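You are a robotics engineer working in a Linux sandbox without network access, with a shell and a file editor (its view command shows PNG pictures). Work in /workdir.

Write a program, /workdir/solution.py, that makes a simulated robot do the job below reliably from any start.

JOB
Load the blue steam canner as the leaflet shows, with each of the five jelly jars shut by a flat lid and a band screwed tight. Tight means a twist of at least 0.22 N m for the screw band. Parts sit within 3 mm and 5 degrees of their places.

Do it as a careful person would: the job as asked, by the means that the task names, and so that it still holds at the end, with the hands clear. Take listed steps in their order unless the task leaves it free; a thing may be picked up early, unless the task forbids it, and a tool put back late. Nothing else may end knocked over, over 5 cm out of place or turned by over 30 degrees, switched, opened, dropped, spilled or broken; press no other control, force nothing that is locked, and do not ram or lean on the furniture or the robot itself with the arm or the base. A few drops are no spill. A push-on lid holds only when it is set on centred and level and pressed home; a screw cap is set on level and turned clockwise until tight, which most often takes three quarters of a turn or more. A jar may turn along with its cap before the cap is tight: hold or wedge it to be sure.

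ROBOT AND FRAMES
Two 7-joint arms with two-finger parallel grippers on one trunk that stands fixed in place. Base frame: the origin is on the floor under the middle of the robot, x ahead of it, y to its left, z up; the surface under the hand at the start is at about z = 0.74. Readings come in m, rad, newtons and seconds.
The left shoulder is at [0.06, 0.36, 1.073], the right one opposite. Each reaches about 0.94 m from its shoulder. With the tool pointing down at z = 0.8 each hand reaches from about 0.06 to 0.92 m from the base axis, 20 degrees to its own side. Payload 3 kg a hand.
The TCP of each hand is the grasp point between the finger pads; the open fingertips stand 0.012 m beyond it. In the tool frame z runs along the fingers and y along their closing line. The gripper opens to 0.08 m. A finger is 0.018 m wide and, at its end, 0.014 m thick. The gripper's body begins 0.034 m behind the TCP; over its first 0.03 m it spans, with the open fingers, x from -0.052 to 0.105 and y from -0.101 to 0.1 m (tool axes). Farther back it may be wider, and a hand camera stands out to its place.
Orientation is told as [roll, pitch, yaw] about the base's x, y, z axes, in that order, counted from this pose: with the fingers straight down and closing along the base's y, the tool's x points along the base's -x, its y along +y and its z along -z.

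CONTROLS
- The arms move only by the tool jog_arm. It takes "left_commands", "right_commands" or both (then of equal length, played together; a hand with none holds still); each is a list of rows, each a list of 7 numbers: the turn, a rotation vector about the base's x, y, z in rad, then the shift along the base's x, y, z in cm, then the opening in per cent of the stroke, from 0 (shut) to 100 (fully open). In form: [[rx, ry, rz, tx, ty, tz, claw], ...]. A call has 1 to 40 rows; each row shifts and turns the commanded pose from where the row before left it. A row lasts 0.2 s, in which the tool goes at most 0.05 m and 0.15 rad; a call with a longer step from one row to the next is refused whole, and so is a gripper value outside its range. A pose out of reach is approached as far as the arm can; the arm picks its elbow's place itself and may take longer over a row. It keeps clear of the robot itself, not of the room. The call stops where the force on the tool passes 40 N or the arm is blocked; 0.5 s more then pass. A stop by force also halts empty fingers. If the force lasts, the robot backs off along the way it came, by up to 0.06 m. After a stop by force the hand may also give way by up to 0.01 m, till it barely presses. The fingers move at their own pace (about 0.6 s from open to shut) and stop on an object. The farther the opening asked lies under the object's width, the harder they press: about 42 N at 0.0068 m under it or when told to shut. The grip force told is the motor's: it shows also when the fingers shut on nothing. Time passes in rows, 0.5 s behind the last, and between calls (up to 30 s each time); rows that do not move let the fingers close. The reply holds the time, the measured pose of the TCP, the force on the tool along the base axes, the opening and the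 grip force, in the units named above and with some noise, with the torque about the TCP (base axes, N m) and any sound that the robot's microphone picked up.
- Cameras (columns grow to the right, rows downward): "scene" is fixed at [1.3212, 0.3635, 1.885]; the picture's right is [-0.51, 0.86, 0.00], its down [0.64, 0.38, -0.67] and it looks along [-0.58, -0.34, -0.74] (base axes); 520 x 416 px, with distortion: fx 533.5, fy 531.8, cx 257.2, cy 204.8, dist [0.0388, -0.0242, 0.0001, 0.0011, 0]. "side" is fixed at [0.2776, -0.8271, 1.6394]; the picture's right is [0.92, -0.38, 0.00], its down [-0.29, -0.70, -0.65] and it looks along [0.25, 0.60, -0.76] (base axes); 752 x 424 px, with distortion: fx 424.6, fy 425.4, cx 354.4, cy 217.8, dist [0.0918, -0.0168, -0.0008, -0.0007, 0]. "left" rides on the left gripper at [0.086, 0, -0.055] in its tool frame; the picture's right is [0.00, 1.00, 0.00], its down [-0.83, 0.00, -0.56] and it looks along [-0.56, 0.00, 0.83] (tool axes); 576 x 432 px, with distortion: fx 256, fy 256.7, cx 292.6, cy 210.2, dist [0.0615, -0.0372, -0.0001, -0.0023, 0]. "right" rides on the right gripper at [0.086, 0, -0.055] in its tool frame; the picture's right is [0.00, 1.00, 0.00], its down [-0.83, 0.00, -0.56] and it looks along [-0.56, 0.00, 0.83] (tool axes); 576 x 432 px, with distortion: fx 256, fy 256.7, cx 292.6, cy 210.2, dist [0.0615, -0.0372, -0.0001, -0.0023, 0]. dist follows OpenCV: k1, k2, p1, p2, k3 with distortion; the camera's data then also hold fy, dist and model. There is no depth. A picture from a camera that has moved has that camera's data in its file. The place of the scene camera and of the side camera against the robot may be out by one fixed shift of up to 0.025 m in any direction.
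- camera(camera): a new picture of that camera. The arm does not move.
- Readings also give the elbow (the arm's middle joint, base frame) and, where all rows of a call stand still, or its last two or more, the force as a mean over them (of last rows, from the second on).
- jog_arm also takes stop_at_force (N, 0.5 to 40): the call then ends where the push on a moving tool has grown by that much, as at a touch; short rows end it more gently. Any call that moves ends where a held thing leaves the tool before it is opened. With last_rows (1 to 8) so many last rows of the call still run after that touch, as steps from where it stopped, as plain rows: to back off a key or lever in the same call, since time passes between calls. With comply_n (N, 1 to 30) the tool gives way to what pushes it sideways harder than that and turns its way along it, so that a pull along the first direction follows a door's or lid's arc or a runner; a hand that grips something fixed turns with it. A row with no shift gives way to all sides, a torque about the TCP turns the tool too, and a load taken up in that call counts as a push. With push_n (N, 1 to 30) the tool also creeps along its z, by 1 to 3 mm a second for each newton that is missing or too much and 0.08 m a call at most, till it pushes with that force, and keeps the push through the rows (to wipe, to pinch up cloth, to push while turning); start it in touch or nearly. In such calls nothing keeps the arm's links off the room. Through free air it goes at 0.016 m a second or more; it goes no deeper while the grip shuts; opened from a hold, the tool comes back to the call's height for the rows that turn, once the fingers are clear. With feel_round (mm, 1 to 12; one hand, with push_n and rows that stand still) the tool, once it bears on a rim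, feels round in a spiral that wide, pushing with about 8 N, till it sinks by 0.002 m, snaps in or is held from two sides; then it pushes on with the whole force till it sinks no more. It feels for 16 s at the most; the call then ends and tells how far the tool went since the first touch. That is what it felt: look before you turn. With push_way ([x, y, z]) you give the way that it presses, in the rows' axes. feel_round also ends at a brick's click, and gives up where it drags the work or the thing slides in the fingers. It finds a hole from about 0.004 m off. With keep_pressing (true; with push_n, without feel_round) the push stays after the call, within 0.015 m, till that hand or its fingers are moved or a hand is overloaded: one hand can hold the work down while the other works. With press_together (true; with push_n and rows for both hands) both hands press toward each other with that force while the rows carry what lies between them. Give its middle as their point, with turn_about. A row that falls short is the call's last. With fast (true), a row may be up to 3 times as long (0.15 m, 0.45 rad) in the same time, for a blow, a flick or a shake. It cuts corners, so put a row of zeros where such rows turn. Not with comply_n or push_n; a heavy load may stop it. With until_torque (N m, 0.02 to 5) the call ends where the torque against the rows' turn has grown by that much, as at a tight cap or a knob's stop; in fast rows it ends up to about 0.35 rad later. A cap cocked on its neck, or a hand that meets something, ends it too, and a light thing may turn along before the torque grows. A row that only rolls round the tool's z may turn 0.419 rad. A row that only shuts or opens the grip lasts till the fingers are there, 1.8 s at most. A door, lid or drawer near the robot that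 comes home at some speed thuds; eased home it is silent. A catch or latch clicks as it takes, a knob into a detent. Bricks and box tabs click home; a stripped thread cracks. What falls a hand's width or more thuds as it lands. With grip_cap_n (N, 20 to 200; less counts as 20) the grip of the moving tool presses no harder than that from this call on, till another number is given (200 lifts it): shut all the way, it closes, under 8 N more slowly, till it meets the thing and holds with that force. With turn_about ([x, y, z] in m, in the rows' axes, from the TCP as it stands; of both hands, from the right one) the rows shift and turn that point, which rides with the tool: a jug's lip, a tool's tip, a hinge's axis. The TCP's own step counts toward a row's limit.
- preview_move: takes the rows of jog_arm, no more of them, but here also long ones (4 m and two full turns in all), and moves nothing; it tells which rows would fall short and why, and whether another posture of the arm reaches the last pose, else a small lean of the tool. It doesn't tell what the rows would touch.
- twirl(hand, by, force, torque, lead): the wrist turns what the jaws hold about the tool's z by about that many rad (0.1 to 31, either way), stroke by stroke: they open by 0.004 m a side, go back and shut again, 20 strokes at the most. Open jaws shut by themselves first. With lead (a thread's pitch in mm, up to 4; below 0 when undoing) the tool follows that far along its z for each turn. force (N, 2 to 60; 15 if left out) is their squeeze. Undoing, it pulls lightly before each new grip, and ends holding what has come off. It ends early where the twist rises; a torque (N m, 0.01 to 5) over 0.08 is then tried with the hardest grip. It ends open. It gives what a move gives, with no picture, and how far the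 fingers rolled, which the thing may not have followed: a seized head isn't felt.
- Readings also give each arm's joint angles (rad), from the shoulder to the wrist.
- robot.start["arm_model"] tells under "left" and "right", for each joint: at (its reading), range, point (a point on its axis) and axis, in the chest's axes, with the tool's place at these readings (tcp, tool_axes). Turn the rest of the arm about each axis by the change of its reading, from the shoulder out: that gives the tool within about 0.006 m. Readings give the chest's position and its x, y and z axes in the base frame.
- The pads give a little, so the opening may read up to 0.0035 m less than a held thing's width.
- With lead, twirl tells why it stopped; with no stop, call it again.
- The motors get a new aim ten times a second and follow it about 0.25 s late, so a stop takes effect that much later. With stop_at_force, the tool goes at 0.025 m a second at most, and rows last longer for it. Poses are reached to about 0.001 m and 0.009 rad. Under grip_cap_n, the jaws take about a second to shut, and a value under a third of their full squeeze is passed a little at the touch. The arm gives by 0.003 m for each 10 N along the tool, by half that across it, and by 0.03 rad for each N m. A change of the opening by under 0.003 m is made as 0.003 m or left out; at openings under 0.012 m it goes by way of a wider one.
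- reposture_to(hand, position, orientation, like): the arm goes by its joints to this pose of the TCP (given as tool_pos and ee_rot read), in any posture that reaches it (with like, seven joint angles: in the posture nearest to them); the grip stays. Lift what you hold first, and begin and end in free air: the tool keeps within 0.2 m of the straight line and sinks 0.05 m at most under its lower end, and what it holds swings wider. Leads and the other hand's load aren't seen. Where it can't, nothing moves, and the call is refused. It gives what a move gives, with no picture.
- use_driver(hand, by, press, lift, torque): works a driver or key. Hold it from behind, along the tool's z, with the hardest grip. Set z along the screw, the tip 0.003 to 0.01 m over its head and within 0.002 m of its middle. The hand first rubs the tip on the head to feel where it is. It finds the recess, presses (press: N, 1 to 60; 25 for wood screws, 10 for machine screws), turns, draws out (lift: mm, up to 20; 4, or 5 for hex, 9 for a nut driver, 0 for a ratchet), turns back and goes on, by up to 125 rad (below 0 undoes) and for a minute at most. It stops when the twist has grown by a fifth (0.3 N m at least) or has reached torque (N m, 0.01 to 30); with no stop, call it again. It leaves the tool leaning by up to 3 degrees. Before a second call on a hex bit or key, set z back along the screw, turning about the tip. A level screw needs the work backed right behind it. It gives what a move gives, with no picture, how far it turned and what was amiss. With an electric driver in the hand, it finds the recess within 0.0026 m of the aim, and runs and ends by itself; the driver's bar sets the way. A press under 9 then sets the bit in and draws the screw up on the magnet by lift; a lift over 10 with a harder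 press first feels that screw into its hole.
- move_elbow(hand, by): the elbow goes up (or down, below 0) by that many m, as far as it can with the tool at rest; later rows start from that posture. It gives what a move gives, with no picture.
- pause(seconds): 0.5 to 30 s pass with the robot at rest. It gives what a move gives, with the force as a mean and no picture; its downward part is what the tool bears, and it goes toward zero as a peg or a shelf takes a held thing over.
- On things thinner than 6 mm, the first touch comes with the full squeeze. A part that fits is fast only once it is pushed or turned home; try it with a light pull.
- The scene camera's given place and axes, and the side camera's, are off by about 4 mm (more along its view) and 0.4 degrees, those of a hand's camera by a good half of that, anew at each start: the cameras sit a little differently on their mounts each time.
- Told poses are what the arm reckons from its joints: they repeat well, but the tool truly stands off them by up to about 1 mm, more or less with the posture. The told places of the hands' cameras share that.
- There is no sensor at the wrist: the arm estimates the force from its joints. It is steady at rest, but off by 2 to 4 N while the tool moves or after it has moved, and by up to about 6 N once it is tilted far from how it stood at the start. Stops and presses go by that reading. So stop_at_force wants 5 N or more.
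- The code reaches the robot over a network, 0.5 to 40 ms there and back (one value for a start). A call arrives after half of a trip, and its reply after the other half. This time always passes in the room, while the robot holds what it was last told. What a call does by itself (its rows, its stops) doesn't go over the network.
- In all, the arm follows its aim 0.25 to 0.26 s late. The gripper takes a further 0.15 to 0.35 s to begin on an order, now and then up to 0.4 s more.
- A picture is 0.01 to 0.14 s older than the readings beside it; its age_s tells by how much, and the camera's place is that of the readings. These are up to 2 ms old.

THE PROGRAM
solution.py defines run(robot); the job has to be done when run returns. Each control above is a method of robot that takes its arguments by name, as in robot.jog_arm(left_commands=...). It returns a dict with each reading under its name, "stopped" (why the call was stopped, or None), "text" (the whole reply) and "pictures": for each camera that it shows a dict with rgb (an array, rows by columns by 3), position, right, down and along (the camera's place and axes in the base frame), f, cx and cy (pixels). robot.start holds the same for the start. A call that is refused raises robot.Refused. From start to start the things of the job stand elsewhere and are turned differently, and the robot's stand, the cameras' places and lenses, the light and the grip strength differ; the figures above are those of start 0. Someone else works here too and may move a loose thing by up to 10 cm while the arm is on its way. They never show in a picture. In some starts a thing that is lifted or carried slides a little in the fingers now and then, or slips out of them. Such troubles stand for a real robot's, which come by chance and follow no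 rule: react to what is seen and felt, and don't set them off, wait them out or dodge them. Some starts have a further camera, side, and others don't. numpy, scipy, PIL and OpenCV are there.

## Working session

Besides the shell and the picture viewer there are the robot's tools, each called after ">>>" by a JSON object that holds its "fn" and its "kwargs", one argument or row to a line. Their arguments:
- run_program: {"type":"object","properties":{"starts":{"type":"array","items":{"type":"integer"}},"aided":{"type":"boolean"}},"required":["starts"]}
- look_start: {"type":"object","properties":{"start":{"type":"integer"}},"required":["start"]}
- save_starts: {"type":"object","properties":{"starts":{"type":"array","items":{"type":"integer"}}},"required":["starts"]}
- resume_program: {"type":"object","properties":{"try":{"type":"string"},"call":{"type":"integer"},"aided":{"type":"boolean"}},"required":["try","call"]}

Start 0 reads:
clock: 0.0
left_tool_pos: [0.4838, 0.1892, 1.0542]
left_ee_rot: [0.0, 0.0, 0.0]
left_contact_force: [0.0, 0.0, 0.0]
left_torque: [0.0, 0.0, 0.0]
left_width: 0.0799
left_grip_force: 0.0
left_joint angles: [0.246, -0.253, 0.133, 2.393, 0.04, 1.0, 0.353]
left_elbow: [0.0569, 0.349, 1.399]
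right_tool_pos: [0.4752, -0.3054, 1.0145]
right_ee_rot: [0.0, 0.0, -0.002]
right_contact_force: [0.0, 0.0, 0.0]
right_torque: [0.0, 0.0, 0.0]
right_width: 0.0799
right_grip_force: 0.0
right_joint angles: [0.049, -0.316, 0.08, 2.566, 0.033, 0.892, 0.106]
right_elbow: [0.039, -0.354, 1.399]
chest position: [-0.0002, 0.0001, 1.0731]
chest axes: [[1.0, 0.0, 0.0], [0.0, 1.0, 0.0], [0.0, 0.0, 1.0]]
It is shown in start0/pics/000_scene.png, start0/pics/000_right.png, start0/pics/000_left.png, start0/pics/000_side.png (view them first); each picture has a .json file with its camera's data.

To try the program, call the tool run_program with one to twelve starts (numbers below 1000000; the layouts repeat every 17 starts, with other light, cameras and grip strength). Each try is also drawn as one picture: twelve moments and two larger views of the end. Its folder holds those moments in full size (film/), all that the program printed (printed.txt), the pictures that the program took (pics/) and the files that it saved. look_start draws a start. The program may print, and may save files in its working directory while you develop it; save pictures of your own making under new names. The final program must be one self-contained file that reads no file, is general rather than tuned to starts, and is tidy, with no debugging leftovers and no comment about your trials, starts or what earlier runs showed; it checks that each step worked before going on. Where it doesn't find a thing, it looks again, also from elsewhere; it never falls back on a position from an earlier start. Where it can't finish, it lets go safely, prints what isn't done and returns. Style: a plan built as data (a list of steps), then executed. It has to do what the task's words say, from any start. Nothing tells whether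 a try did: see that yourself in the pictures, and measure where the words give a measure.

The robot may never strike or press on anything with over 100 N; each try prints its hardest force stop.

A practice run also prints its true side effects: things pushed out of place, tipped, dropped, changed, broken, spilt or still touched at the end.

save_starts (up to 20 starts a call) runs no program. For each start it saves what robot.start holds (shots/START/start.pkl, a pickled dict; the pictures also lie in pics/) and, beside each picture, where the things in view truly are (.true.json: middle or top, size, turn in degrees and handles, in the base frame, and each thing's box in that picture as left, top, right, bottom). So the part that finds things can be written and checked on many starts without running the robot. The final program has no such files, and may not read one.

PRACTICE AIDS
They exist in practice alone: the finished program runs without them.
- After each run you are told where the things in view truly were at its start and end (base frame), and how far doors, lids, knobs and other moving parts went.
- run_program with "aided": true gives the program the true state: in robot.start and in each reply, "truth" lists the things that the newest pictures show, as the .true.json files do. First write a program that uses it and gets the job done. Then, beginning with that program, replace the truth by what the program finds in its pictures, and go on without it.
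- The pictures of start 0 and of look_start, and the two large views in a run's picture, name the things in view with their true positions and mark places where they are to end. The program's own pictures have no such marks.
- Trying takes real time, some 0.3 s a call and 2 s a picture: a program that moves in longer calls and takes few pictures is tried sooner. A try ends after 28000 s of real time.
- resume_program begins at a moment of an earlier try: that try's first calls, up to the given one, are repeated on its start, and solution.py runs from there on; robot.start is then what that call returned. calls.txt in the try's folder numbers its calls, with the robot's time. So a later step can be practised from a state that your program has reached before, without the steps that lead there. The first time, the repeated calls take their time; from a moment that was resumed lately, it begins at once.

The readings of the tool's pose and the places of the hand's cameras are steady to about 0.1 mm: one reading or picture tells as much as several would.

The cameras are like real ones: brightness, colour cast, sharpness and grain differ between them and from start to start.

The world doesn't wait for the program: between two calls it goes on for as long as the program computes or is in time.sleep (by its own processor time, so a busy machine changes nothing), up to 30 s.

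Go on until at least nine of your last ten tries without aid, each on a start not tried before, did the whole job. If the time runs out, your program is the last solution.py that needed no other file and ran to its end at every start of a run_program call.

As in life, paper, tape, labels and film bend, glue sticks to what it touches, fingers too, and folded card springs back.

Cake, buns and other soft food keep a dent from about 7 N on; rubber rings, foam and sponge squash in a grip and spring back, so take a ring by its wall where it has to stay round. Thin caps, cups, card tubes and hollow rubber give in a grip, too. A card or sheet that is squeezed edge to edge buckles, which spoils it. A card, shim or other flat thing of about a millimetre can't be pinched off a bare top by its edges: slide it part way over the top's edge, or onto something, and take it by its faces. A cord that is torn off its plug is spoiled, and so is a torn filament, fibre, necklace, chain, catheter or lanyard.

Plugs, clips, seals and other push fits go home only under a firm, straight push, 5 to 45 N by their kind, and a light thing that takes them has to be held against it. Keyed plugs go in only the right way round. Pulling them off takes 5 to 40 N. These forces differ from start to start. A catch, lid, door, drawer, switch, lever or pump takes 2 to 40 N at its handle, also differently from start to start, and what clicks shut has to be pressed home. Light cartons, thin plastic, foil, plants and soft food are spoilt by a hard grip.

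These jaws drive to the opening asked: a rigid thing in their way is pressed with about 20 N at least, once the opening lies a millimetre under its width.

```bash
cd /workdir; ls -laR . | head -60; for f in start0/pics/*.json; do echo $f; cat $f; echo; done; nproc; free -g; python3 -V; python3 -c "import cv2, scipy, numpy; print(cv2.__version__, scipy.__version__, numpy.__version__)"; pip list 2>/dev/null
```

```text
.:
total 16
drwxr-xr-x  4 agent agent 4096 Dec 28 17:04 .
drwxr-xr-x 22 root  root  4096 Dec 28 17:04 ..
drwxr-xr-x  2 agent agent 4096 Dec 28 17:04 pics
drwxr-xr-x  3 agent agent 4096 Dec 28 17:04 start0

./pics:
total 8
drwxr-xr-x 2 agent agent 4096 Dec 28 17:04 .
drwxr-xr-x 4 agent agent 4096 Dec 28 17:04 ..

./start0:
total 12
drwxr-xr-x 3 agent agent 4096 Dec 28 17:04 .
drwxr-xr-x 4 agent agent 4096 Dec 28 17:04 ..
drwxr-xr-x 2 agent agent 4096 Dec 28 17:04 pics

./start0/pics:
total 1672
drwxr-xr-x 2 agent agent   4096 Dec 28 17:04 .
drwxr-xr-x 3 agent agent   4096 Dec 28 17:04 ..
-rw-r--r-- 1 agent agent    275 Jan  1  1970 000_left.json
-rw-r--r-- 1 agent agent 383083 Jan  1  1970 000_left.png
-rw-r--r-- 1 agent agent    274 Jan  1  1970 000_right.json
-rw-r--r-- 1 agent agent 392458 Jan  1  1970 000_right.png
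-rw-r--r-- 1 agent agent    272 Jan  1  1970 000_scene.json
-rw-r--r-- 1 agent agent 377122 Jan  1  1970 000_scene.png
-rw-r--r-- 1 agent agent    278 Jan  1  1970 000_side.json
-rw-r--r-- 1 agent agent 525034 Jan  1  1970 000_side.png
start0/pics/000_left.json
{"position": [0.3978, 0.1888, 1.1092], "right": [0.0004, 1.0, 0.0017], "down": [0.8275, -0.0013, 0.5614], "along": [0.5614, 0.0012, -0.8275], "f": 256.0, "cx": 292.6, "cy": 210.2, "fy": 256.7, "dist": [0.0615, -0.0372, -0.0001, -0.0023, 0], "model": "radial", "age_s": 0.114}
start0/pics/000_right.json
{"position": [0.3895, -0.306, 1.0696], "right": [0.001, 1.0, 0.0017], "down": [0.8281, -0.0018, 0.5607], "along": [0.5607, 0.0008, -0.8281], "f": 256.0, "cx": 292.6, "cy": 210.2, "fy": 256.7, "dist": [0.0615, -0.0372, -0.0001, -0.0023, 0], "model": "radial", "age_s": 0.113}
start0/pics/000_scene.json
{"position": [1.3212, 0.3635, 1.885], "right": [-0.5082, 0.8612, 0.0], "down": [0.637, 0.3759, -0.673], "along": [-0.5796, -0.342, -0.7396], "f": 533.5, "cx": 257.2, "cy": 204.8, "fy": 531.8, "dist": [0.0388, -0.0242, 0.0001, 0.0011, 0], "model": "radial", "age_s": 0.096}
start0/pics/000_side.json
{"position": [0.2776, -0.8271, 1.6394], "right": [0.9237, -0.3831, 0.0], "down": [-0.2915, -0.7029, -0.6488], "along": [0.2485, 0.5993, -0.761], "f": 424.6, "cx": 354.4, "cy": 217.8, "fy": 425.4, "dist": [0.0918, -0.0168, -0.0008, -0.0007, 0], "model": "radial", "age_s": 0.105}
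2
               total        used        free      shared  buff/cache   available
Mem:               3           0           3           0           0           3
Swap:              0           0           0
Python 3.13.15
4.12.0 1.16.1 2.3.5
```

View /workdir/start0/pics/000_scene.png

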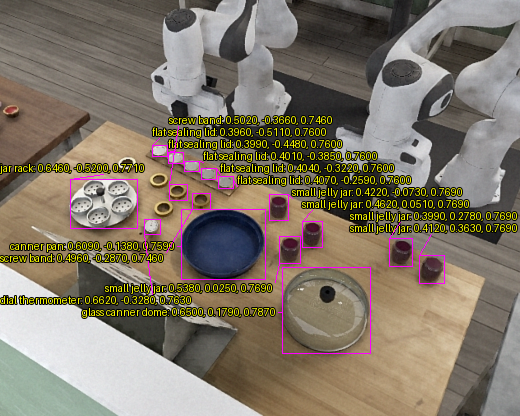

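View /workdir/start0/pics/000_side.png

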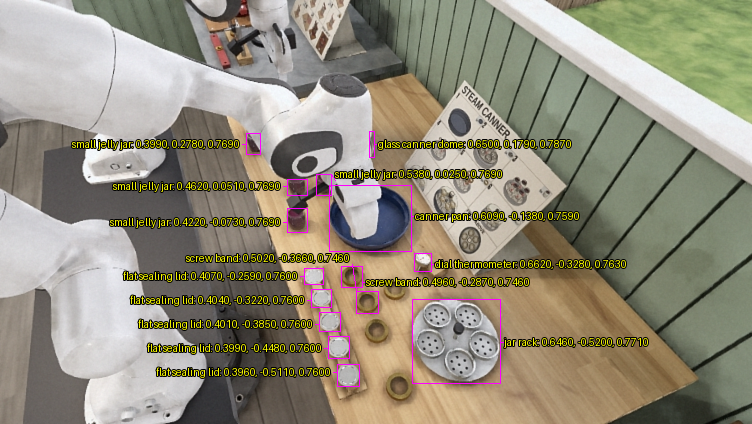

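View /workdir/start0/pics/000_left.png

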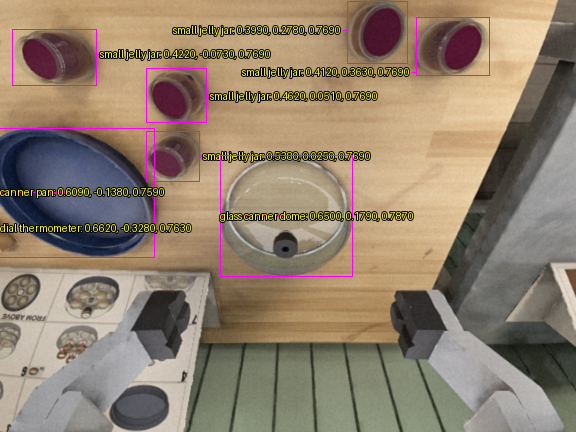

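View /workdir/start0/pics/000_right.png

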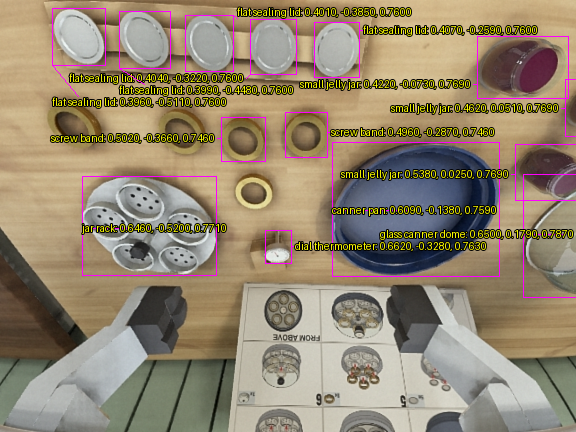

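>>> {"fn": "save_starts", "kwargs": {
  "starts": [0,1,2,3,4,5,6,7,8,9,10,11,12,13,14,15,16]
}}

```text
shots/0: start.pkl, pics/000_scene.true.json, pics/000_right.true.json, pics/000_left.true.json, pics/000_side.true.json
shots/1: start.pkl, pics/000_scene.true.json, pics/000_right.true.json, pics/000_left.true.json, pics/000_side.true.json
shots/2: start.pkl, pics/000_scene.true.json, pics/000_right.true.json, pics/000_left.true.json, pics/000_side.true.json
shots/3: start.pkl, pics/000_scene.true.json, pics/000_right.true.json, pics/000_left.true.json, pics/000_side.true.json
shots/4: start.pkl, pics/000_scene.true.json, pics/000_right.true.json, pics/000_left.true.json, pics/000_side.true.json
shots/5: start.pkl, pics/000_scene.true.json, pics/000_right.true.json, pics/000_left.true.json, pics/000_side.true.json
shots/6: start.pkl, pics/000_scene.true.json, pics/000_right.true.json, pics/000_left.true.json, pics/000_side.true.json
shots/7: start.pkl, pics/000_scene.true.json, pics/000_right.true.json, pics/000_left.true.json, pics/000_side.true.json
shots/8: start.pkl, pics/000_scene.true.json, pics/000_right.true.json, pics/000_left.true.json, pics/000_side.true.json
shots/9: start.pkl, pics/000_scene.true.json, pics/000_right.true.json, pics/000_left.true.json, pics/000_side.true.json
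shots/10: start.pkl, pics/000_scene.true.json, pics/000_right.true.json, pics/000_left.true.json, pics/000_side.true.json
shots/11: start.pkl, pics/000_scene.true.json, pics/000_right.true.json, pics/000_left.true.json, pics/000_side.true.json
shots/12: start.pkl, pics/000_scene.true.json, pics/000_right.true.json, pics/000_left.true.json, pics/000_side.true.json
shots/13: start.pkl, pics/000_scene.true.json, pics/000_right.true.json, pics/000_left.true.json, pics/000_side.true.json
shots/14: start.pkl, pics/000_scene.true.json, pics/000_right.true.json, pics/000_left.true.json, pics/000_side.true.json
shots/15: start.pkl, pics/000_scene.true.json, pics/000_right.true.json, pics/000_left.true.json, pics/000_side.true.json
shots/16: start.pkl, pics/000_scene.true.json, pics/000_right.true.json, pics/000_left.true.json, pics/000_side.true.json
```

```bash
cd /workdir; ls -R shots | head -40; cat shots/0/pics/*.true.json | head -150; df -h . ; which gcc g++ cc
```

```text
shots:
0
1
10
11
12
13
14
15
16
2
3
4
5
6
7
8
9

shots/0:
pics
start.pkl

shots/0/pics:
000_left.json
000_left.png
000_left.true.json
000_right.json
000_right.png
000_right.true.json
000_scene.json
000_scene.png
000_scene.true.json
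000_side.json
000_side.png
000_side.true.json

shots/1:
pics
start.pkl
{"time_s": 0.0, "things": [{"name": "canner pan", "centre": [0.609, -0.138, 0.759], "size": [0.22, 0.22, 0.038], "yaw": -89.0, "tilt": 0, "foot_top_z": [0.74, 0.778], "box": [-15, 128, 154, 257]}, {"name": "jar rack", "centre": [0.646, -0.52, 0.771], "size": [0.188, 0.188, 0.062], "yaw": -168.0, "tilt": 0, "foot_top_z": [0.74, 0.802]}, {"name": "small jelly jar", "centre": [0.412, 0.363, 0.769], "size": [0.052, 0.052, 0.058], "yaw": -88.0, "tilt": 0, "foot_top_z": [0.74, 0.798], "box": [416, 17, 489, 75]}, {"name": "flat sealing lid", "centre": [0.407, -0.259, 0.76], "size": [0.046, 0.046, 0.004], "yaw": -92.0, "tilt": 0, "foot_top_z": [0.758, 0.761]}, {"name": "small jelly jar", "centre": [0.399, 0.278, 0.769], "size": [0.052, 0.052, 0.058], "yaw": -5.0, "tilt": 0, "foot_top_z": [0.74, 0.798], "box": [347, 1, 407, 63]}, {"name": "flat sealing lid", "centre": [0.404, -0.322, 0.76], "size": [0.046, 0.046, 0.004], "yaw": -92.0, "tilt": 0, "foot_top_z": [0.758, 0.761]}, {"name": "small jelly jar", "centre": [0.462, 0.051, 0.769], "size": [0.052, 0.052, 0.058], "yaw": -67.0, "tilt": 0, "foot_top_z": [0.74, 0.798], "box": [146, 68, 206, 122]}, {"name": "flat sealing lid", "centre": [0.401, -0.385, 0.76], "size": [0.046, 0.046, 0.004], "yaw": -92.0, "tilt": 0, "foot_top_z": [0.758, 0.761]}, {"name": "small jelly jar", "centre": [0.422, -0.073, 0.769], "size": [0.052, 0.052, 0.058], "yaw": -3.0, "tilt": 0, "foot_top_z": [0.74, 0.798], "box": [12, 29, 96, 85]}, {"name": "flat sealing lid", "centre": [0.399, -0.448, 0.76], "size": [0.046, 0.046, 0.004], "yaw": -92.0, "tilt": 0, "foot_top_z": [0.758, 0.761]}, {"name": "small jelly jar", "centre": [0.538, 0.025, 0.769], "size": [0.052, 0.052, 0.058], "yaw": -93.0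, "tilt": 0, "foot_top_z": [0.74, 0.798], "box": [146, 131, 199, 181]}, {"name": "flat sealing lid", "centre": [0.396, -0.511, 0.76], "size": [0.046, 0.046, 0.004], "yaw": -92.0, "tilt": 0, "foot_top_z": [0.758, 0.761]}, {"name": "glass canner dome", "centre": [0.65, 0.179, 0.787], "size": [0.205, 0.205, 0.094], "yaw": 5.0, "tilt": 0, "foot_top_z": [0.74, 0.834], "box": [220, 155, 352, 276]}, {"name": "dial thermometer", "centre": [0.662, -0.328, 0.763], "size": [0.04, 0.04, 0.047], "yaw": 0.0, "tilt": 15, "foot_top_z": [0.734, 0.792], "box": [-25, 214, -9, 244]}, {"name": "screw band", "centre": [0.496, -0.287, 0.746], "size": [0.052, 0.052, 0.013], "yaw": -86.0, "tilt": 0, "foot_top_z": [0.74, 0.753]}, {"name": "screw band", "centre": [0.502, -0.366, 0.746], "size": [0.052, 0.052, 0.013], "yaw": -88.0, "tilt": 0, "foot_top_z": [0.74, 0.753]}]}{"time_s": 0.0, "things": [{"name": "canner pan", "centre": [0.609, -0.138, 0.759], "size": [0.22, 0.22, 0.038], "yaw": -89.0, "tilt": 0, "foot_top_z": [0.74, 0.778], "box": [332, 142, 499, 276]}, {"name": "jar rack", "centre": [0.646, -0.52, 0.771], "size": [0.188, 0.188, 0.062], "yaw": -168.0, "tilt": 0, "foot_top_z": [0.74, 0.802], "box": [82, 176, 216, 275]}, {"name": "small jelly jar", "centre": [0.412, 0.363, 0.769], "size": [0.052, 0.052, 0.058], "yaw": -88.0, "tilt": 0, "foot_top_z": [0.74, 0.798]}, {"name": "flat sealing lid", "centre": [0.407, -0.259, 0.76], "size": [0.046, 0.046, 0.004], "yaw": -92.0, "tilt": 0, "foot_top_z": [0.758, 0.761], "box": [314, 22, 359, 77]}, {"name": "small jelly jar", "centre": [0.399, 0.278, 0.769], "size": [0.052, 0.052, 0.058], "yaw": -5.0, "tilt": 0, "foot_top_z": [0.74, 0.798]}, {"name": "flat sealing lid", "centre": [0.404, -0.322, 0.76], "size": [0.046, 0.046, 0.004], "yaw": -92.0, "tilt":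 0, "foot_top_z": [0.758, 0.761], "box": [250, 19, 296, 74]}, {"name": "small jelly jar", "centre": [0.462, 0.051, 0.769], "size": [0.052, 0.052, 0.058], "yaw": -67.0, "tilt": 0, "foot_top_z": [0.74, 0.798], "box": [565, 79, 604, 136]}, {"name": "flat sealing lid", "centre": [0.401, -0.385, 0.76], "size": [0.046, 0.046, 0.004], "yaw": -92.0, "tilt": 0, "foot_top_z": [0.758, 0.761], "box": [185, 15, 233, 71]}, {"name": "small jelly jar", "centre": [0.422, -0.073, 0.769], "size": [0.052, 0.052, 0.058], "yaw": -3.0, "tilt": 0, "foot_top_z": [0.74, 0.798], "box": [477, 36, 568, 98]}, {"name": "flat sealing lid", "centre": [0.399, -0.448, 0.76], "size": [0.046, 0.046, 0.004], "yaw": -92.0, "tilt": 0, "foot_top_z": [0.758, 0.761], "box": [119, 11, 170, 68]}, {"name": "small jelly jar", "centre": [0.538, 0.025, 0.769], "size": [0.052, 0.052, 0.058], "yaw": -93.0, "tilt": 0, "foot_top_z": [0.74, 0.798], "box": [515, 144, 592, 200]}, {"name": "flat sealing lid", "centre": [0.396, -0.511, 0.76], "size": [0.046, 0.046, 0.004], "yaw": -92.0, "tilt": 0, "foot_top_z": [0.758, 0.761], "box": [52, 8, 105, 65]}, {"name": "glass canner dome", "centre": [0.65, 0.179, 0.787], "size": [0.205, 0.205, 0.094], "yaw": 5.0, "tilt": 0, "foot_top_z": [0.74, 0.834], "box": [523, 174, 605, 297]}, {"name": "dial thermometer", "centre": [0.662, -0.328, 0.763], "size": [0.04, 0.04, 0.047], "yaw": 0.0, "tilt": 15, "foot_top_z": [0.734, 0.792], "box": [265, 230, 291, 263]}, {"name": "screw band", "centre": [0.496, -0.287, 0.746], "size": [0.052, 0.052, 0.013], "yaw": -86.0, "tilt": 0, "foot_top_z": [0.74, 0.753], "box": [285, 112, 327, 157]}, {"name": "screw band", "centre": [0.502, -0.366, 0.746], "size": [0.052, 0.052, 0.013], "yaw": -88.0, "tilt": 0, "foot_top_z": [0.74, 0.753], "box": [221, 117, 265,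 161]}]}{"time_s": 0.0, "things": [{"name": "canner pan", "centre": [0.609, -0.138, 0.759], "size": [0.22, 0.22, 0.038], "yaw": -89.0, "tilt": 0, "foot_top_z": [0.74, 0.778], "box": [181, 209, 265, 279]}, {"name": "jar rack", "centre": [0.646, -0.52, 0.771], "size": [0.188, 0.188, 0.062], "yaw": -168.0, "tilt": 0, "foot_top_z": [0.74, 0.802], "box": [70, 179, 137, 228]}, {"name": "small jelly jar", "centre": [0.412, 0.363, 0.769], "size": [0.052, 0.052, 0.058], "yaw": -88.0, "tilt": 0, "foot_top_z": [0.74, 0.798], "box": [419, 255, 444, 283]}, {"name": "flat sealing lid", "centre": [0.407, -0.259, 0.76], "size": [0.046, 0.046, 0.004], "yaw": -92.0, "tilt": 0, "foot_top_z": [0.758, 0.761], "box": [218, 176, 233, 188]}, {"name": "small jelly jar", "centre": [0.399, 0.278, 0.769], "size": [0.052, 0.052, 0.058], "yaw": -5.0, "tilt": 0, "foot_top_z": [0.74, 0.798], "box": [389, 238, 412, 266]}, {"name": "flat sealing lid", "centre": [0.404, -0.322, 0.76], "size": [0.046, 0.046, 0.004], "yaw": -92.0, "tilt": 0, "foot_top_z": [0.758, 0.761], "box": [201, 168, 216, 179]}, {"name": "small jelly jar", "centre": [0.462, 0.051, 0.769], "size": [0.052, 0.052, 0.058], "yaw": -67.0, "tilt": 0, "foot_top_z": [0.74, 0.798], "box": [302, 221, 322, 247]}, {"name": "flat sealing lid", "centre": [0.401, -0.385, 0.76], "size": [0.046, 0.046, 0.004], "yaw": -92.0, "tilt": 0, "foot_top_z": [0.758, 0.761], "box": [184, 161, 199, 171]}, {"name": "small jelly jar", "centre": [0.422, -0.073, 0.769], "size": [0.052, 0.052, 0.058], "yaw": -3.0, "tilt": 0, "foot_top_z": [0.74, 0.798], "box": [269, 194, 288, 220]}, {"name": "flat sealing lid", "centre": [0.399, -0.448, 0.76], "size": [0.046, 0.046, 0.004], "yaw": -92.0, "tilt": 0, "foot_top_z": [0.758, 0.761], "box": [168, 152, 183, 163]}, {"name": "small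 jelly jar", "centre": [0.538, 0.025, 0.769], "size": [0.052, 0.052, 0.058], "yaw": -93.0, "tilt": 0, "foot_top_z": [0.74, 0.798], "box": [279, 236, 300, 263]}, {"name": "flat sealing lid", "centre": [0.396, -0.511, 0.76], "size": [0.046, 0.046, 0.004], "yaw": -92.0, "tilt": 0, "foot_top_z": [0.758, 0.761], "box": [152, 145, 167, 156]}, {"name": "glass canner dome", "centre": [0.65, 0.179, 0.787], "size": [0.205, 0.205, 0.094], "yaw": 5.0, "tilt": 0, "foot_top_z": [0.74, 0.834], "box": [282, 267, 370, 353]}, {"name": "dial thermometer", "centre": [0.662, -0.328, 0.763], "size": [0.04, 0.04, 0.047], "yaw": 0.0, "tilt": 15, "foot_top_z": [0.734, 0.792], "box": [144, 219, 160, 234]}, {"name": "screw band", "centre": [0.496, -0.287, 0.746], "size": [0.052, 0.052, 0.013], "yaw": -86.0, "tilt": 0, "foot_top_z": [0.74, 0.753], "box": [192, 193, 210, 209]}, {"name": "screw band", "centre": [0.502, -0.366, 0.746], "size": [0.052, 0.052, 0.013], "yaw": -88.0, "tilt": 0, "foot_top_z": [0.74, 0.753], "box": [169, 184, 187, 200]}]}{"time_s": 0.0, "things": [{"name": "canner pan", "centre": [0.609, -0.138, 0.759], "size": [0.22, 0.22, 0.038], "yaw": -89.0, "tilt": 0, "foot_top_z": [0.74, 0.778], "box": [329, 185, 411, 251]}, {"name": "jar rack", "centre": [0.646, -0.52, 0.771], "size": [0.188, 0.188, 0.062], "yaw": -168.0, "tilt": 0, "foot_top_z": [0.74, 0.802], "box": [412, 299, 500, 383]}, {"name": "small jelly jar", "centre": [0.412, 0.363, 0.769], "size": [0.052, 0.052, 0.058], "yaw": -88.0, "tilt": 0, "foot_top_z": [0.74, 0.798]}, {"name": "flat sealing lid", "centre": [0.407, -0.259, 0.76], "size": [0.046, 0.046, 0.004], "yaw": -92.0, "tilt": 0, "foot_top_z": [0.758, 0.761], "box": [304, 268, 323, 284]}, {"name": "small jelly jar", "centre": [0.399, 0.278, 0.769], "size": [0.052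, 0.052, 0.058], "yaw": -5.0, "tilt": 0, "foot_top_z": [0.74, 0.798], "box": [246, 133, 260, 154]}, {"name": "flat sealing lid", "centre": [0.404, -0.322, 0.76], "size": [0.046, 0.046, 0.004], "yaw": -92.0, "tilt": 0, "foot_top_z": [0.758, 0.761], "box": [311, 289, 331, 307]}, {"name": "small jelly jar", "centre": [0.462, 0.051, 0.769], "size": [0.052, 0.052, 0.058], "yaw": -67.0, "tilt": 0, "foot_top_z": [0.74, 0.798], "box": [287, 179, 307, 195]}, {"name": "flat sealing lid", "centre": [0.401, -0.385, 0.76], "size": [0.046, 0.046, 0.004], "yaw": -92.0, "tilt": 0, "foot_top_z": [0.758, 0.761], "box": [319, 312, 340, 331]}, {"name": "small jelly jar", "centre": [0.422, -0.073, 0.769], "size": [0.052, 0.052, 0.058], "yaw": -3.0, "tilt": 0, "foot_top_z": [0.74, 0.798], "box": [287, 208, 307, 232]}, {"name": "flat sealing lid", "centre": [0.399, -0.448, 0.76], "size": [0.046, 0.046, 0.004], "yaw": -92.0, "tilt": 0, "foot_top_z": [0.758, 0.761], "box": [328, 336, 349, 358]}, {"name": "small jelly jar", "centre": [0.538, 0.025, 0.769], "size": [0.052, 0.052, 0.058], "yaw": -93.0, "tilt": 0, "foot_top_z": [0.74, 0.798], "box": [316, 174, 331, 195]}, {"name": "flat sealing lid", "centre": [0.396, -0.511, 0.76], "size": [0.046, 0.046, 0.004], "yaw": -92.0, "tilt": 0, "foot_top_z": [0.758, 0.761], "box": [337, 364, 359, 386]}, {"name": "glass canner dome", "centre": [0.65, 0.179, 0.787], "size": [0.205, 0.205, 0.094], "yaw": 5.0, "tilt": 0, "foot_top_z": [0.74, 0.834], "box": [369, 131, 374, 157]}, {"name": "dial thermometer", "centre": [0.662, -0.328, 0.763], "size": [0.04, 0.04, 0.047], "yaw": 0.0, "tilt": 15, "foot_top_z": [0.734, 0.792], "box": [414, 253, 431, 271]}, {"name": "screw band", "centre": [0.496, -0.287, 0.746], "size": [0.052, 0.052, 0.013], "yaw": -86.0, "tilt":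 0, "foot_top_z": [0.74, 0.753], "box": [341, 266, 362, 287]}, {"name": "screw band", "centre": [0.502, -0.366, 0.746], "size": [0.052, 0.052, 0.013], "yaw": -88.0, "tilt": 0, "foot_top_z": [0.74, 0.753], "box": [356, 291, 378, 313]}]}Filesystem      Size  Used Avail Use% Mounted on
/dev/vda        252G  1.4G   80G   2% /which: no gcc in (/usr/local/sbin:/usr/local/bin:/usr/sbin:/usr/bin:/sbin:/bin)
which: no g++ in (/usr/local/sbin:/usr/local/bin:/usr/sbin:/usr/bin:/sbin:/bin)
which: no cc in (/usr/local/sbin:/usr/local/bin:/usr/sbin:/usr/bin:/sbin:/bin)
```

```bash
cd /workdir; mkdir -p dev v; cat > dev/lib.py <<'E'
import pickle, json, glob, numpy as np, cv2
def load(s):
    return pickle.load(open(f'/workdir/shots/{s}/start.pkl','rb'))
def truth(s):
    return json.load(open(f'/workdir/shots/{s}/pics/000_scene.true.json'))['things']
def alltruth(s):
    out={}
    for f in glob.glob(f'/workdir/shots/{s}/pics/*.true.json'):
        for t in json.load(open(f))['things']:
            out[(t['name'],tuple(t['centre']))]=t
    return list(out.values())
def save(name,rgb,k=1):
    if k!=1: rgb=cv2.resize(rgb,None,fx=k,fy=k,interpolation=cv2.INTER_CUBIC)
    cv2.imwrite(f'/workdir/v/{name}.png',rgb[...,::-1] if rgb.ndim==3 else rgb)
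E
cd dev; python3 -c "
from lib import *
d=load(0)
for k,v in d.items():
    if k=='pictures':
        for c,p in v.items(): print(c,{a:(b if a!='rgb' else b.shape) for a,b in p.items()})
    else: print(k,v)
for s in range(17):
    d=load(s); print('---',s,list(d['pictures']),d['left_tool_pos'],d['right_tool_pos'],d['chest position'])
    T=alltruth(s)
    for n in sorted(set(t['name'] for t in T)):
        L=[t for t in T if t['name']==n]
        print('  ',n,L[0]['size'],L[0]['foot_top_z'],L[0]['tilt'],[(t['centre'][0],t['centre'][1]) for t in L])
"
```

```text
stopped None
text clock: 0.0
left_tool_pos: [0.4838, 0.1892, 1.0542]
left_ee_rot: [0.0, 0.0, 0.0]
left_contact_force: [0.0, 0.0, 0.0]
left_torque: [0.0, 0.0, 0.0]
left_width: 0.0799
left_grip_force: 0.0
left_joint angles: [0.246, -0.253, 0.133, 2.393, 0.04, 1.0, 0.353]
left_elbow: [0.0569, 0.349, 1.399]
right_tool_pos: [0.4752, -0.3054, 1.0145]
right_ee_rot: [0.0, 0.0, -0.002]
right_contact_force: [0.0, 0.0, 0.0]
right_torque: [0.0, 0.0, 0.0]
right_width: 0.0799
right_grip_force: 0.0
right_joint angles: [0.049, -0.316, 0.08, 2.566, 0.033, 0.892, 0.106]
right_elbow: [0.039, -0.354, 1.399]
chest position: [-0.0002, 0.0001, 1.0731]
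chest axes: [[1.0, 0.0, 0.0], [0.0, 1.0, 0.0], [0.0, 0.0, 1.0]]
clock 0.0
left_tool_pos [0.4838, 0.1892, 1.0542]
left_ee_rot [0.0, 0.0, 0.0]
left_contact_force [0.0, 0.0, 0.0]
left_torque [0.0, 0.0, 0.0]
left_width 0.0799
left_grip_force 0.0
left_joint angles [0.246, -0.253, 0.133, 2.393, 0.04, 1.0, 0.353]
left_elbow [0.0569, 0.349, 1.399]
right_tool_pos [0.4752, -0.3054, 1.0145]
right_ee_rot [0.0, 0.0, -0.002]
right_contact_force [0.0, 0.0, 0.0]
right_torque [0.0, 0.0, 0.0]
right_width 0.0799
right_grip_force 0.0
right_joint angles [0.049, -0.316, 0.08, 2.566, 0.033, 0.892, 0.106]
right_elbow [0.039, -0.354, 1.399]
chest position [-0.0002, 0.0001, 1.0731]
chest axes [[1.0, 0.0, 0.0], [0.0, 1.0, 0.0], [0.0, 0.0, 1.0]]
scene {'position': array([1.3212, 0.3635, 1.885 ]), 'right': array([-0.5082,  0.8612,  0.    ]), 'down': array([ 0.637 ,  0.3759, -0.673 ]), 'along': array([-0.5796, -0.342 , -0.7396]), 'f': 533.5, 'cx': 257.2, 'cy': 204.8, 'fy': 531.8, 'dist': array([ 0.0388, -0.0242,  0.0001,  0.0011,  0.    ]), 'model': 'radial', 'age_s': 0.096, 'rgb': (416, 520, 3)}
right {'position': array([ 0.3895, -0.306 ,  1.0696]), 'right': array([0.001 , 1.    , 0.0017]), 'down': array([ 0.8281, -0.0018,  0.5607]), 'along': array([ 5.607e-01,  8.000e-04, -8.281e-01]), 'f': 256.0, 'cx': 292.6, 'cy': 210.2, 'fy': 256.7, 'dist': array([ 0.0615, -0.0372, -0.0001, -0.0023,  0.    ]), 'model': 'radial', 'age_s': 0.113, 'rgb': (432, 576, 3)}
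left {'position': array([0.3978, 0.1888, 1.1092]), 'right': array([4.0e-04, 1.0e+00, 1.7e-03]), 'down': array([ 0.8275, -0.0013,  0.5614]), 'along': array([ 0.5614,  0.0012, -0.8275]), 'f': 256.0, 'cx': 292.6, 'cy': 210.2, 'fy': 256.7, 'dist': array([ 0.0615, -0.0372, -0.0001, -0.0023,  0.    ]), 'model': 'radial', 'age_s': 0.114, 'rgb': (432, 576, 3)}
side {'position': array([ 0.2776, -0.8271,  1.6394]), 'right': array([ 0.9237, -0.3831,  0.    ]), 'down': array([-0.2915, -0.7029, -0.6488]), 'along': array([ 0.2485,  0.5993, -0.761 ]), 'f': 424.6, 'cx': 354.4, 'cy': 217.8, 'fy': 425.4, 'dist': array([ 0.0918, -0.0168, -0.0008, -0.0007,  0.    ]), 'model': 'radial', 'age_s': 0.105, 'rgb': (424, 752, 3)}
arm_model {'left': {'at': [0.24557, -0.25307, 0.1323, 2.39302, 0.03944, 0.9999, 0.35238], 'range': [[-2.86234, 2.86234], [-1.72788, 1.72788], [-2.86234, 2.86234], [0.10472, 3.03687], [-2.86234, 2.86234], [-0.57596, 3.12414], [-3.64774, 2.07694]], 'point': [[0.06, 0.36, 0.0], [0.06, 0.36, 0.0], [-0.0167, 0.3792, 0.3059], [0.0574, 0.3494, 0.3264], [0.4013, 0.2195, 0.1882], [0.4013, 0.2195, 0.1882], [0.4839, 0.1891, 0.0812]], 'axis': [[0.0, 0.0, -1.0], [0.2432, 0.97, 0.0], [0.2428, -0.0609, -0.9682], [0.3649, 0.9305, 0.033], [-0.7896, 0.2905, 0.5405], [0.3451, 0.9386, -0.0002], [0.0002, 0.0001, 1.0]], 'slides': [False, False, False, False, False, False, False], 'tcp': [0.4839, 0.1891, -0.0188], 'tool_axes': [[-1.0, 0.0001, 0.0002], [0.0001, 1.0, -0.0001], [-0.0002, -0.0001, -1.0]]}, 'right': {'at': [0.04922, -0.3166, 0.08098, 2.56616, 0.03299, 0.89204, 0.10647], 'range': [[-2.86234, 2.86234], [-1.72788, 1.72788], [-2.86234, 2.86234], [0.10472, 3.03687], [-2.86234, 2.86234], [-0.57596, 3.12414], [-3.64774, 2.07694]], 'point': [[0.06, -0.36, 0.0], [0.06, -0.36, 0.0], [-0.0383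, -0.3648, 0.3003], [0.0394, -0.3543, 0.3259], [0.3877, -0.3146, 0.1487], [0.3877, -0.3146, 0.1487], [0.4752, -0.3053, 0.0417]], 'axis': [[0.0, 0.0, 1.0], [-0.0492, 0.9988, 0.0], [-0.311, -0.0153, 0.9503], [-0.1258, 0.9917, -0.0252], [0.7736, 0.0822, -0.6284], [-0.1053, 0.9944, 0.0004], [-0.0008, 0.0003, -1.0]], 'slides': [False, False, False, False, False, False, False], 'tcp': [0.4751, -0.3053, -0.0583], 'tool_axes': [[-1.0, 0.0009, 0.0008], [0.0009, 1.0, 0.0003], [-0.0008, 0.0003, -1.0]]}}
--- 0 ['scene', 'right', 'left', 'side'] [0.4838, 0.1892, 1.0542] [0.4752, -0.3054, 1.0145] [-0.0002, 0.0001, 1.0731]
   canner pan [0.22, 0.22, 0.038] [0.74, 0.778] 0 [(0.609, -0.138)]
   dial thermometer [0.04, 0.04, 0.047] [0.734, 0.792] 15 [(0.662, -0.328)]
   flat sealing lid [0.046, 0.046, 0.004] [0.758, 0.761] 0 [(0.407, -0.259), (0.404, -0.322), (0.401, -0.385), (0.399, -0.448), (0.396, -0.511)]
   glass canner dome [0.205, 0.205, 0.094] [0.74, 0.834] 0 [(0.65, 0.179)]
   jar rack [0.188, 0.188, 0.062] [0.74, 0.802] 0 [(0.646, -0.52)]
   screw band [0.052, 0.052, 0.013] [0.74, 0.753] 0 [(0.496, -0.287), (0.502, -0.366)]
   small jelly jar [0.052, 0.052, 0.058] [0.74, 0.798] 0 [(0.412, 0.363), (0.399, 0.278), (0.462, 0.051), (0.422, -0.073), (0.538, 0.025)]
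--- 1 ['scene', 'right', 'left', 'side'] [0.5723, 0.303, 1.0401] [0.5577, -0.1629, 1.0459] [0.0001, 0.0001, 1.0728]
   canner pan [0.22, 0.22, 0.038] [0.74, 0.778] 0 [(0.727, -0.069)]
   dial thermometer [0.04, 0.04, 0.047] [0.74, 0.787] 180 [(0.6, -0.068)]
   flat sealing lid [0.046, 0.046, 0.004] [0.758, 0.761] 0 [(0.519, -0.249), (0.513, -0.311), (0.507, -0.374), (0.502, -0.437), (0.496, -0.5)]
   glass canner dome [0.205, 0.205, 0.094] [0.74, 0.834] 0 [(0.769, 0.334)]
   jar rack [0.188, 0.188, 0.062] [0.74, 0.802] 0 [(0.831, -0.478)]
   screw band [0.052, 0.052, 0.013] [0.74, 0.753] 0 [(0.563, -0.128), (0.603, -0.291)]
   small jelly jar [0.052, 0.052, 0.058] [0.74, 0.798] 0 [(0.553, 0.4), (0.526, 0.303), (0.56, 0.209), (0.477, 0.066), (0.758, 0.121)]
--- 2 ['scene', 'right', 'left', 'side'] [0.5047, 0.273, 1.0649] [0.5969, -0.251, 0.9939] [-0.0001, 0.0001, 1.073]
   canner pan [0.22, 0.22, 0.038] [0.74, 0.778] 0 [(0.76, -0.04)]
   dial thermometer [0.04, 0.04, 0.047] [0.721, 0.783] 65 [(0.648, -0.18)]
   flat sealing lid [0.046, 0.046, 0.004] [0.758, 0.761] 0 [(0.573, -0.194), (0.573, -0.257), (0.573, -0.32), (0.573, -0.383), (0.573, -0.446)]
   glass canner dome [0.205, 0.205, 0.094] [0.74, 0.834] 0 [(0.926, 0.303)]
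   jar rack [0.188, 0.188, 0.062] [0.74, 0.802] 0 [(0.817, -0.427)]
   screw band [0.052, 0.052, 0.013] [0.74, 0.753] 0 [(0.593, -0.105), (0.645, -0.26)]
   small jelly jar [0.052, 0.052, 0.058] [0.74, 0.798] 0 [(0.701, 0.328), (0.623, 0.308), (0.577, 0.139), (0.549, 0.005), (0.758, 0.189)]
--- 3 ['scene', 'right', 'left', 'side'] [0.5199, 0.3345, 1.0583] [0.5888, -0.1928, 1.0661] [0.0, 0.0001, 1.0729]
   canner pan [0.22, 0.22, 0.038] [0.74, 0.778] 0 [(0.708, -0.039)]
   dial thermometer [0.04, 0.04, 0.047] [0.721, 0.783] 65 [(0.835, -0.239)]
   flat sealing lid [0.046, 0.046, 0.004] [0.758, 0.761] 0 [(0.504, -0.137), (0.508, -0.2), (0.512, -0.263), (0.515, -0.326), (0.519, -0.389)]
   glass canner dome [0.205, 0.205, 0.094] [0.74, 0.834] 0 [(0.759, 0.347)]
   jar rack [0.188, 0.188, 0.062] [0.74, 0.802] 0 [(0.751, -0.399)]
   screw band [0.052, 0.052, 0.013] [0.74, 0.753] 0 [(0.595, -0.18), (0.595, -0.26)]
   small jelly jar [0.052, 0.052, 0.058] [0.74, 0.798] 0 [(0.479, 0.318), (0.563, 0.278), (0.493, 0.193), (0.498, 0.08), (0.72, 0.141)]
--- 4 ['scene', 'right', 'left', 'side'] [0.4108, 0.3125, 0.9917] [0.651, -0.152, 1.0244] [0.0, -0.0002, 1.0731]
   canner pan [0.22, 0.22, 0.038] [0.74, 0.778] 0 [(0.66, 0.01)]
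   dial thermometer [0.04, 0.04, 0.047] [0.721, 0.783] 65 [(0.454, 0.021)]
   flat sealing lid [0.046, 0.046, 0.004] [0.758, 0.761] 0 [(0.446, -0.147), (0.446, -0.21), (0.445, -0.273), (0.445, -0.336), (0.444, -0.399)]
   glass canner dome [0.205, 0.205, 0.094] [0.74, 0.834] 0 [(0.735, 0.387)]
   jar rack [0.188, 0.188, 0.062] [0.74, 0.802] 0 [(0.691, -0.326)]
   screw band [0.052, 0.052, 0.013] [0.74, 0.753] 0 [(0.48, -0.066), (0.526, -0.212)]
   small jelly jar [0.052, 0.052, 0.058] [0.74, 0.798] 0 [(0.483, 0.482), (0.536, 0.378), (0.474, 0.263), (0.483, 0.101), (0.613, 0.192)]
--- 5 ['scene', 'right', 'left', 'side'] [0.4813, 0.2886, 0.9958] [0.5258, -0.1945, 0.9876] [0.0001, 0.0, 1.0731]
   canner pan [0.22, 0.22, 0.038] [0.74, 0.778] 0 [(0.76, -0.04)]
   dial thermometer [0.04, 0.04, 0.047] [0.74, 0.787] 180 [(0.898, -0.253)]
   flat sealing lid [0.046, 0.046, 0.004] [0.758, 0.761] 0 [(0.561, -0.147), (0.562, -0.21), (0.563, -0.273), (0.565, -0.336), (0.566, -0.399)]
   glass canner dome [0.205, 0.205, 0.094] [0.74, 0.834] 0 [(0.826, 0.329)]
   jar rack [0.188, 0.188, 0.062] [0.74, 0.802] 0 [(0.781, -0.363)]
   screw band [0.052, 0.052, 0.013] [0.74, 0.753] 0 [(0.648, -0.189), (0.645, -0.26)]
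   small jelly jar [0.052, 0.052, 0.058] [0.74, 0.798] 0 [(0.603, 0.401), (0.587, 0.291), (0.644, 0.142), (0.594, 0.023), (0.784, 0.157)]
--- 6 ['scene', 'right', 'left', 'side'] [0.65, 0.255, 1.077] [0.54, -0.3256, 0.9979] [-0.0, -0.0001, 1.073]
   canner pan [0.22, 0.22, 0.038] [0.74, 0.778] 0 [(0.81, -0.09)]
   dial thermometer [0.04, 0.04, 0.047] [0.739, 0.797] 163 [(0.92, -0.306)]
   flat sealing lid [0.046, 0.046, 0.004] [0.758, 0.761] 0 [(0.609, -0.244), (0.61, -0.307), (0.611, -0.37), (0.611, -0.433), (0.612, -0.496)]
   glass canner dome [0.205, 0.205, 0.094] [0.74, 0.834] 0 [(0.876, 0.301)]
   jar rack [0.188, 0.188, 0.062] [0.74, 0.802] 0 [(0.86, -0.406)]
   screw band [0.052, 0.052, 0.013] [0.74, 0.753] 0 [(0.636, -0.139), (0.701, -0.281)]
   small jelly jar [0.052, 0.052, 0.058] [0.74, 0.798] 0 [(0.656, 0.282), (0.561, 0.099), (0.655, 0.118), (0.617, -0.043), (0.843, 0.101)]
--- 7 ['scene', 'right', 'left', 'side'] [0.5574, 0.2684, 1.0547] [0.6246, -0.1109, 0.982] [0.0, 0.0, 1.073]
   canner pan [0.22, 0.22, 0.038] [0.74, 0.778] 0 [(0.658, 0.021)]
   dial thermometer [0.04, 0.04, 0.047] [0.74, 0.787] 180 [(0.779, -0.263)]
   flat sealing lid [0.046, 0.046, 0.004] [0.758, 0.761] 0 [(0.471, -0.117), (0.468, -0.18), (0.465, -0.243), (0.462, -0.306), (0.459, -0.369)]
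   glass canner dome [0.205, 0.205, 0.094] [0.74, 0.834] 0 [(0.837, 0.324)]
   jar rack [0.188, 0.188, 0.062] [0.74, 0.802] 0 [(0.709, -0.357)]
   screw band [0.052, 0.052, 0.013] [0.74, 0.753] 0 [(0.545, -0.13), (0.545, -0.21)]
   small jelly jar [0.052, 0.052, 0.058] [0.74, 0.798] 0 [(0.486, 0.48), (0.508, 0.388), (0.485, 0.269), (0.472, 0.077), (0.597, 0.192)]
--- 8 ['scene', 'right', 'left', 'side'] [0.5783, 0.2706, 1.0711] [0.5701, -0.1933, 0.9871] [-0.0001, -0.0001, 1.0732]
   canner pan [0.22, 0.22, 0.038] [0.74, 0.778] 0 [(0.71, -0.09)]
   dial thermometer [0.04, 0.04, 0.047] [0.74, 0.787] 180 [(0.848, -0.283)]
   flat sealing lid [0.046, 0.046, 0.004] [0.758, 0.761] 0 [(0.515, -0.247), (0.514, -0.31), (0.512, -0.372), (0.51, -0.435), (0.509, -0.498)]
   glass canner dome [0.205, 0.205, 0.094] [0.74, 0.834] 0 [(0.806, 0.285)]
   jar rack [0.188, 0.188, 0.062] [0.74, 0.802] 0 [(0.758, -0.427)]
   screw band [0.052, 0.052, 0.013] [0.74, 0.753] 0 [(0.595, -0.23), (0.592, -0.306)]
   small jelly jar [0.052, 0.052, 0.058] [0.74, 0.798] 0 [(0.551, 0.333), (0.528, 0.246), (0.554, 0.158), (0.501, -0.027), (0.721, 0.073)]
--- 9 ['scene', 'right', 'left', 'side'] [0.5228, 0.4298, 1.0202] [0.556, -0.1551, 1.0783] [0.0001, 0.0001, 1.073]
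   canner pan [0.22, 0.22, 0.038] [0.74, 0.778] 0 [(0.748, 0.064)]
   dial thermometer [0.04, 0.04, 0.047] [0.74, 0.787] 180 [(0.793, -0.218)]
   flat sealing lid [0.046, 0.046, 0.004] [0.758, 0.761] 0 [(0.504, -0.055), (0.506, -0.118), (0.509, -0.181), (0.512, -0.244), (0.515, -0.307)]
   glass canner dome [0.205, 0.205, 0.094] [0.74, 0.834] 0 [(0.852, 0.404)]
   jar rack [0.188, 0.188, 0.062] [0.74, 0.802] 0 [(0.753, -0.354)]
   screw band [0.052, 0.052, 0.013] [0.74, 0.753] 0 [(0.588, -0.058), (0.594, -0.166)]
   small jelly jar [0.052, 0.052, 0.058] [0.74, 0.798] 0 [(0.653, 0.488), (0.669, 0.378), (0.536, 0.387), (0.511, 0.194), (0.615, 0.238)]
--- 10 ['scene', 'right', 'left', 'side'] [0.5259, 0.3033, 0.986] [0.5081, -0.1839, 1.0066] [0.0003, 0.0, 1.0731]
   canner pan [0.22, 0.22, 0.038] [0.74, 0.778] 0 [(0.613, -0.033)]
   dial thermometer [0.04, 0.04, 0.047] [0.74, 0.787] 180 [(0.727, -0.341)]
   flat sealing lid [0.046, 0.046, 0.004] [0.758, 0.761] 0 [(0.408, -0.162), (0.405, -0.225), (0.401, -0.288), (0.398, -0.35), (0.394, -0.413)]
   glass canner dome [0.205, 0.205, 0.094] [0.74, 0.834] 0 [(0.648, 0.323)]
   jar rack [0.188, 0.188, 0.062] [0.74, 0.802] 0 [(0.72, -0.455)]
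   screw band [0.052, 0.052, 0.013] [0.74, 0.753] 0 [(0.497, -0.192), (0.495, -0.26)]
   small jelly jar [0.052, 0.052, 0.058] [0.74, 0.798] 0 [(0.46, 0.397), (0.457, 0.314), (0.468, 0.217), (0.44, 0.023), (0.631, 0.136)]
--- 11 ['scene', 'right', 'left', 'side'] [0.3989, 0.3446, 0.9856] [0.4065, -0.0554, 1.0859] [0.0002, -0.0, 1.0731]
   canner pan [0.22, 0.22, 0.038] [0.74, 0.778] 0 [(0.68, 0.057)]
   dial thermometer [0.04, 0.04, 0.047] [0.74, 0.787] 180 [(0.754, -0.044)]
   flat sealing lid [0.046, 0.046, 0.004] [0.758, 0.761] 0 [(0.473, -0.094), (0.473, -0.157), (0.473, -0.22), (0.473, -0.283), (0.473, -0.346)]
   glass canner dome [0.205, 0.205, 0.094] [0.74, 0.834] 0 [(0.788, 0.462)]
   jar rack [0.188, 0.188, 0.062] [0.74, 0.802] 0 [(0.715, -0.284)]
   screw band [0.052, 0.052, 0.013] [0.74, 0.753] 0 [(0.507, 0.053), (0.548, -0.167)]
   small jelly jar [0.052, 0.052, 0.058] [0.74, 0.798] 0 [(0.477, 0.345), (0.578, 0.404), (0.571, 0.332), (0.491, 0.144), (0.682, 0.244)]
--- 12 ['scene', 'right', 'left', 'side'] [0.52, 0.1875, 0.986] [0.5617, -0.2363, 1.0844] [-0.0, 0.0001, 1.0729]
   canner pan [0.22, 0.22, 0.038] [0.74, 0.778] 0 [(0.76, -0.14)]
   dial thermometer [0.04, 0.04, 0.047] [0.74, 0.787] 180 [(0.742, -0.395)]
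   flat sealing lid [0.046, 0.046, 0.004] [0.758, 0.761] 0 [(0.543, -0.207), (0.544, -0.27), (0.546, -0.333), (0.547, -0.396), (0.548, -0.459)]
   glass canner dome [0.205, 0.205, 0.094] [0.74, 0.834] 0 [(0.814, 0.219)]
   jar rack [0.188, 0.188, 0.062] [0.74, 0.802] 0 [(0.871, -0.561)]
   screw band [0.052, 0.052, 0.013] [0.74, 0.753] 0 [(0.631, -0.289), (0.645, -0.36)]
   small jelly jar [0.052, 0.052, 0.058] [0.74, 0.798] 0 [(0.557, 0.311), (0.573, 0.181), (0.685, 0.014), (0.564, -0.054), (0.814, 0.013)]
--- 13 ['scene', 'right', 'left', 'side'] [0.6142, 0.3083, 1.0365] [0.4598, -0.251, 0.9859] [0.0001, -0.0001, 1.073]
   canner pan [0.22, 0.22, 0.038] [0.74, 0.778] 0 [(0.591, -0.089)]
   dial thermometer [0.04, 0.04, 0.047] [0.721, 0.783] 65 [(0.767, -0.163)]
   flat sealing lid [0.046, 0.046, 0.004] [0.758, 0.761] 0 [(0.397, -0.224), (0.402, -0.286), (0.407, -0.349), (0.411, -0.412), (0.416, -0.475)]
   glass canner dome [0.205, 0.205, 0.094] [0.74, 0.834] 0 [(0.634, 0.315)]
   jar rack [0.188, 0.188, 0.062] [0.74, 0.802] 0 [(0.699, -0.524)]
   screw band [0.052, 0.052, 0.013] [0.74, 0.753] 0 [(0.495, -0.23), (0.577, -0.346)]
   small jelly jar [0.052, 0.052, 0.058] [0.74, 0.798] 0 [(0.422, 0.346), (0.43, 0.237), (0.402, 0.152), (0.407, -0.073), (0.631, 0.117)]
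--- 14 ['scene', 'right', 'left', 'side'] [0.584, 0.2936, 1.0081] [0.5305, -0.1419, 1.0067] [-0.0001, 0.0, 1.0731]
   canner pan [0.22, 0.22, 0.038] [0.74, 0.778] 0 [(0.752, -0.041)]
   dial thermometer [0.04, 0.04, 0.047] [0.74, 0.787] 180 [(0.891, -0.309)]
   flat sealing lid [0.046, 0.046, 0.004] [0.758, 0.761] 0 [(0.508, -0.198), (0.506, -0.261), (0.503, -0.324), (0.501, -0.387), (0.499, -0.45)]
   glass canner dome [0.205, 0.205, 0.094] [0.74, 0.834] 0 [(0.907, 0.315)]
   jar rack [0.188, 0.188, 0.062] [0.74, 0.802] 0 [(0.768, -0.485)]
   screw band [0.052, 0.052, 0.013] [0.74, 0.753] 0 [(0.526, -0.113), (0.592, -0.221)]
   small jelly jar [0.052, 0.052, 0.058] [0.74, 0.798] 0 [(0.522, 0.449), (0.645, 0.244), (0.521, 0.215), (0.54, 0.017), (0.595, 0.13)]
--- 15 ['scene', 'right', 'left', 'side'] [0.4457, 0.2667, 1.0819] [0.5136, -0.0969, 1.0762] [-0.0001, 0.0, 1.073]
   canner pan [0.22, 0.22, 0.038] [0.74, 0.778] 0 [(0.694, 0.02)]
   dial thermometer [0.04, 0.04, 0.047] [0.74, 0.787] 180 [(0.56, -0.044)]
   flat sealing lid [0.046, 0.046, 0.004] [0.758, 0.761] 0 [(0.521, -0.145), (0.52, -0.208), (0.518, -0.271), (0.517, -0.334), (0.515, -0.397)]
   glass canner dome [0.205, 0.205, 0.094] [0.74, 0.834] 0 [(0.872, 0.387)]
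   jar rack [0.188, 0.188, 0.062] [0.74, 0.802] 0 [(0.767, -0.353)]
   screw band [0.052, 0.052, 0.013] [0.74, 0.753] 0 [(0.595, -0.13), (0.595, -0.21)]
   small jelly jar [0.052, 0.052, 0.058] [0.74, 0.798] 0 [(0.634, 0.388), (0.533, 0.44), (0.613, 0.298), (0.51, 0.168), (0.597, 0.207)]
--- 16 ['scene', 'right', 'left', 'side'] [0.6254, 0.2954, 1.0515] [0.6417, -0.272, 1.0276] [-0.0, -0.0001, 1.073]
   canner pan [0.22, 0.22, 0.038] [0.74, 0.778] 0 [(0.583, -0.022)]
   dial thermometer [0.04, 0.04, 0.047] [0.74, 0.787] 180 [(0.739, -0.298)]
   flat sealing lid [0.046, 0.046, 0.004] [0.758, 0.761] 0 [(0.401, -0.131), (0.402, -0.194), (0.404, -0.257), (0.405, -0.32), (0.406, -0.383)]
   glass canner dome [0.205, 0.205, 0.094] [0.74, 0.834] 0 [(0.717, 0.355)]
   jar rack [0.188, 0.188, 0.062] [0.74, 0.802] 0 [(0.653, -0.452)]
   screw band [0.052, 0.052, 0.013] [0.74, 0.753] 0 [(0.495, -0.18), (0.512, -0.248)]
   small jelly jar [0.052, 0.052, 0.058] [0.74, 0.798] 0 [(0.539, 0.27), (0.411, 0.297), (0.407, 0.165), (0.395, -0.022), (0.639, 0.156)]
```

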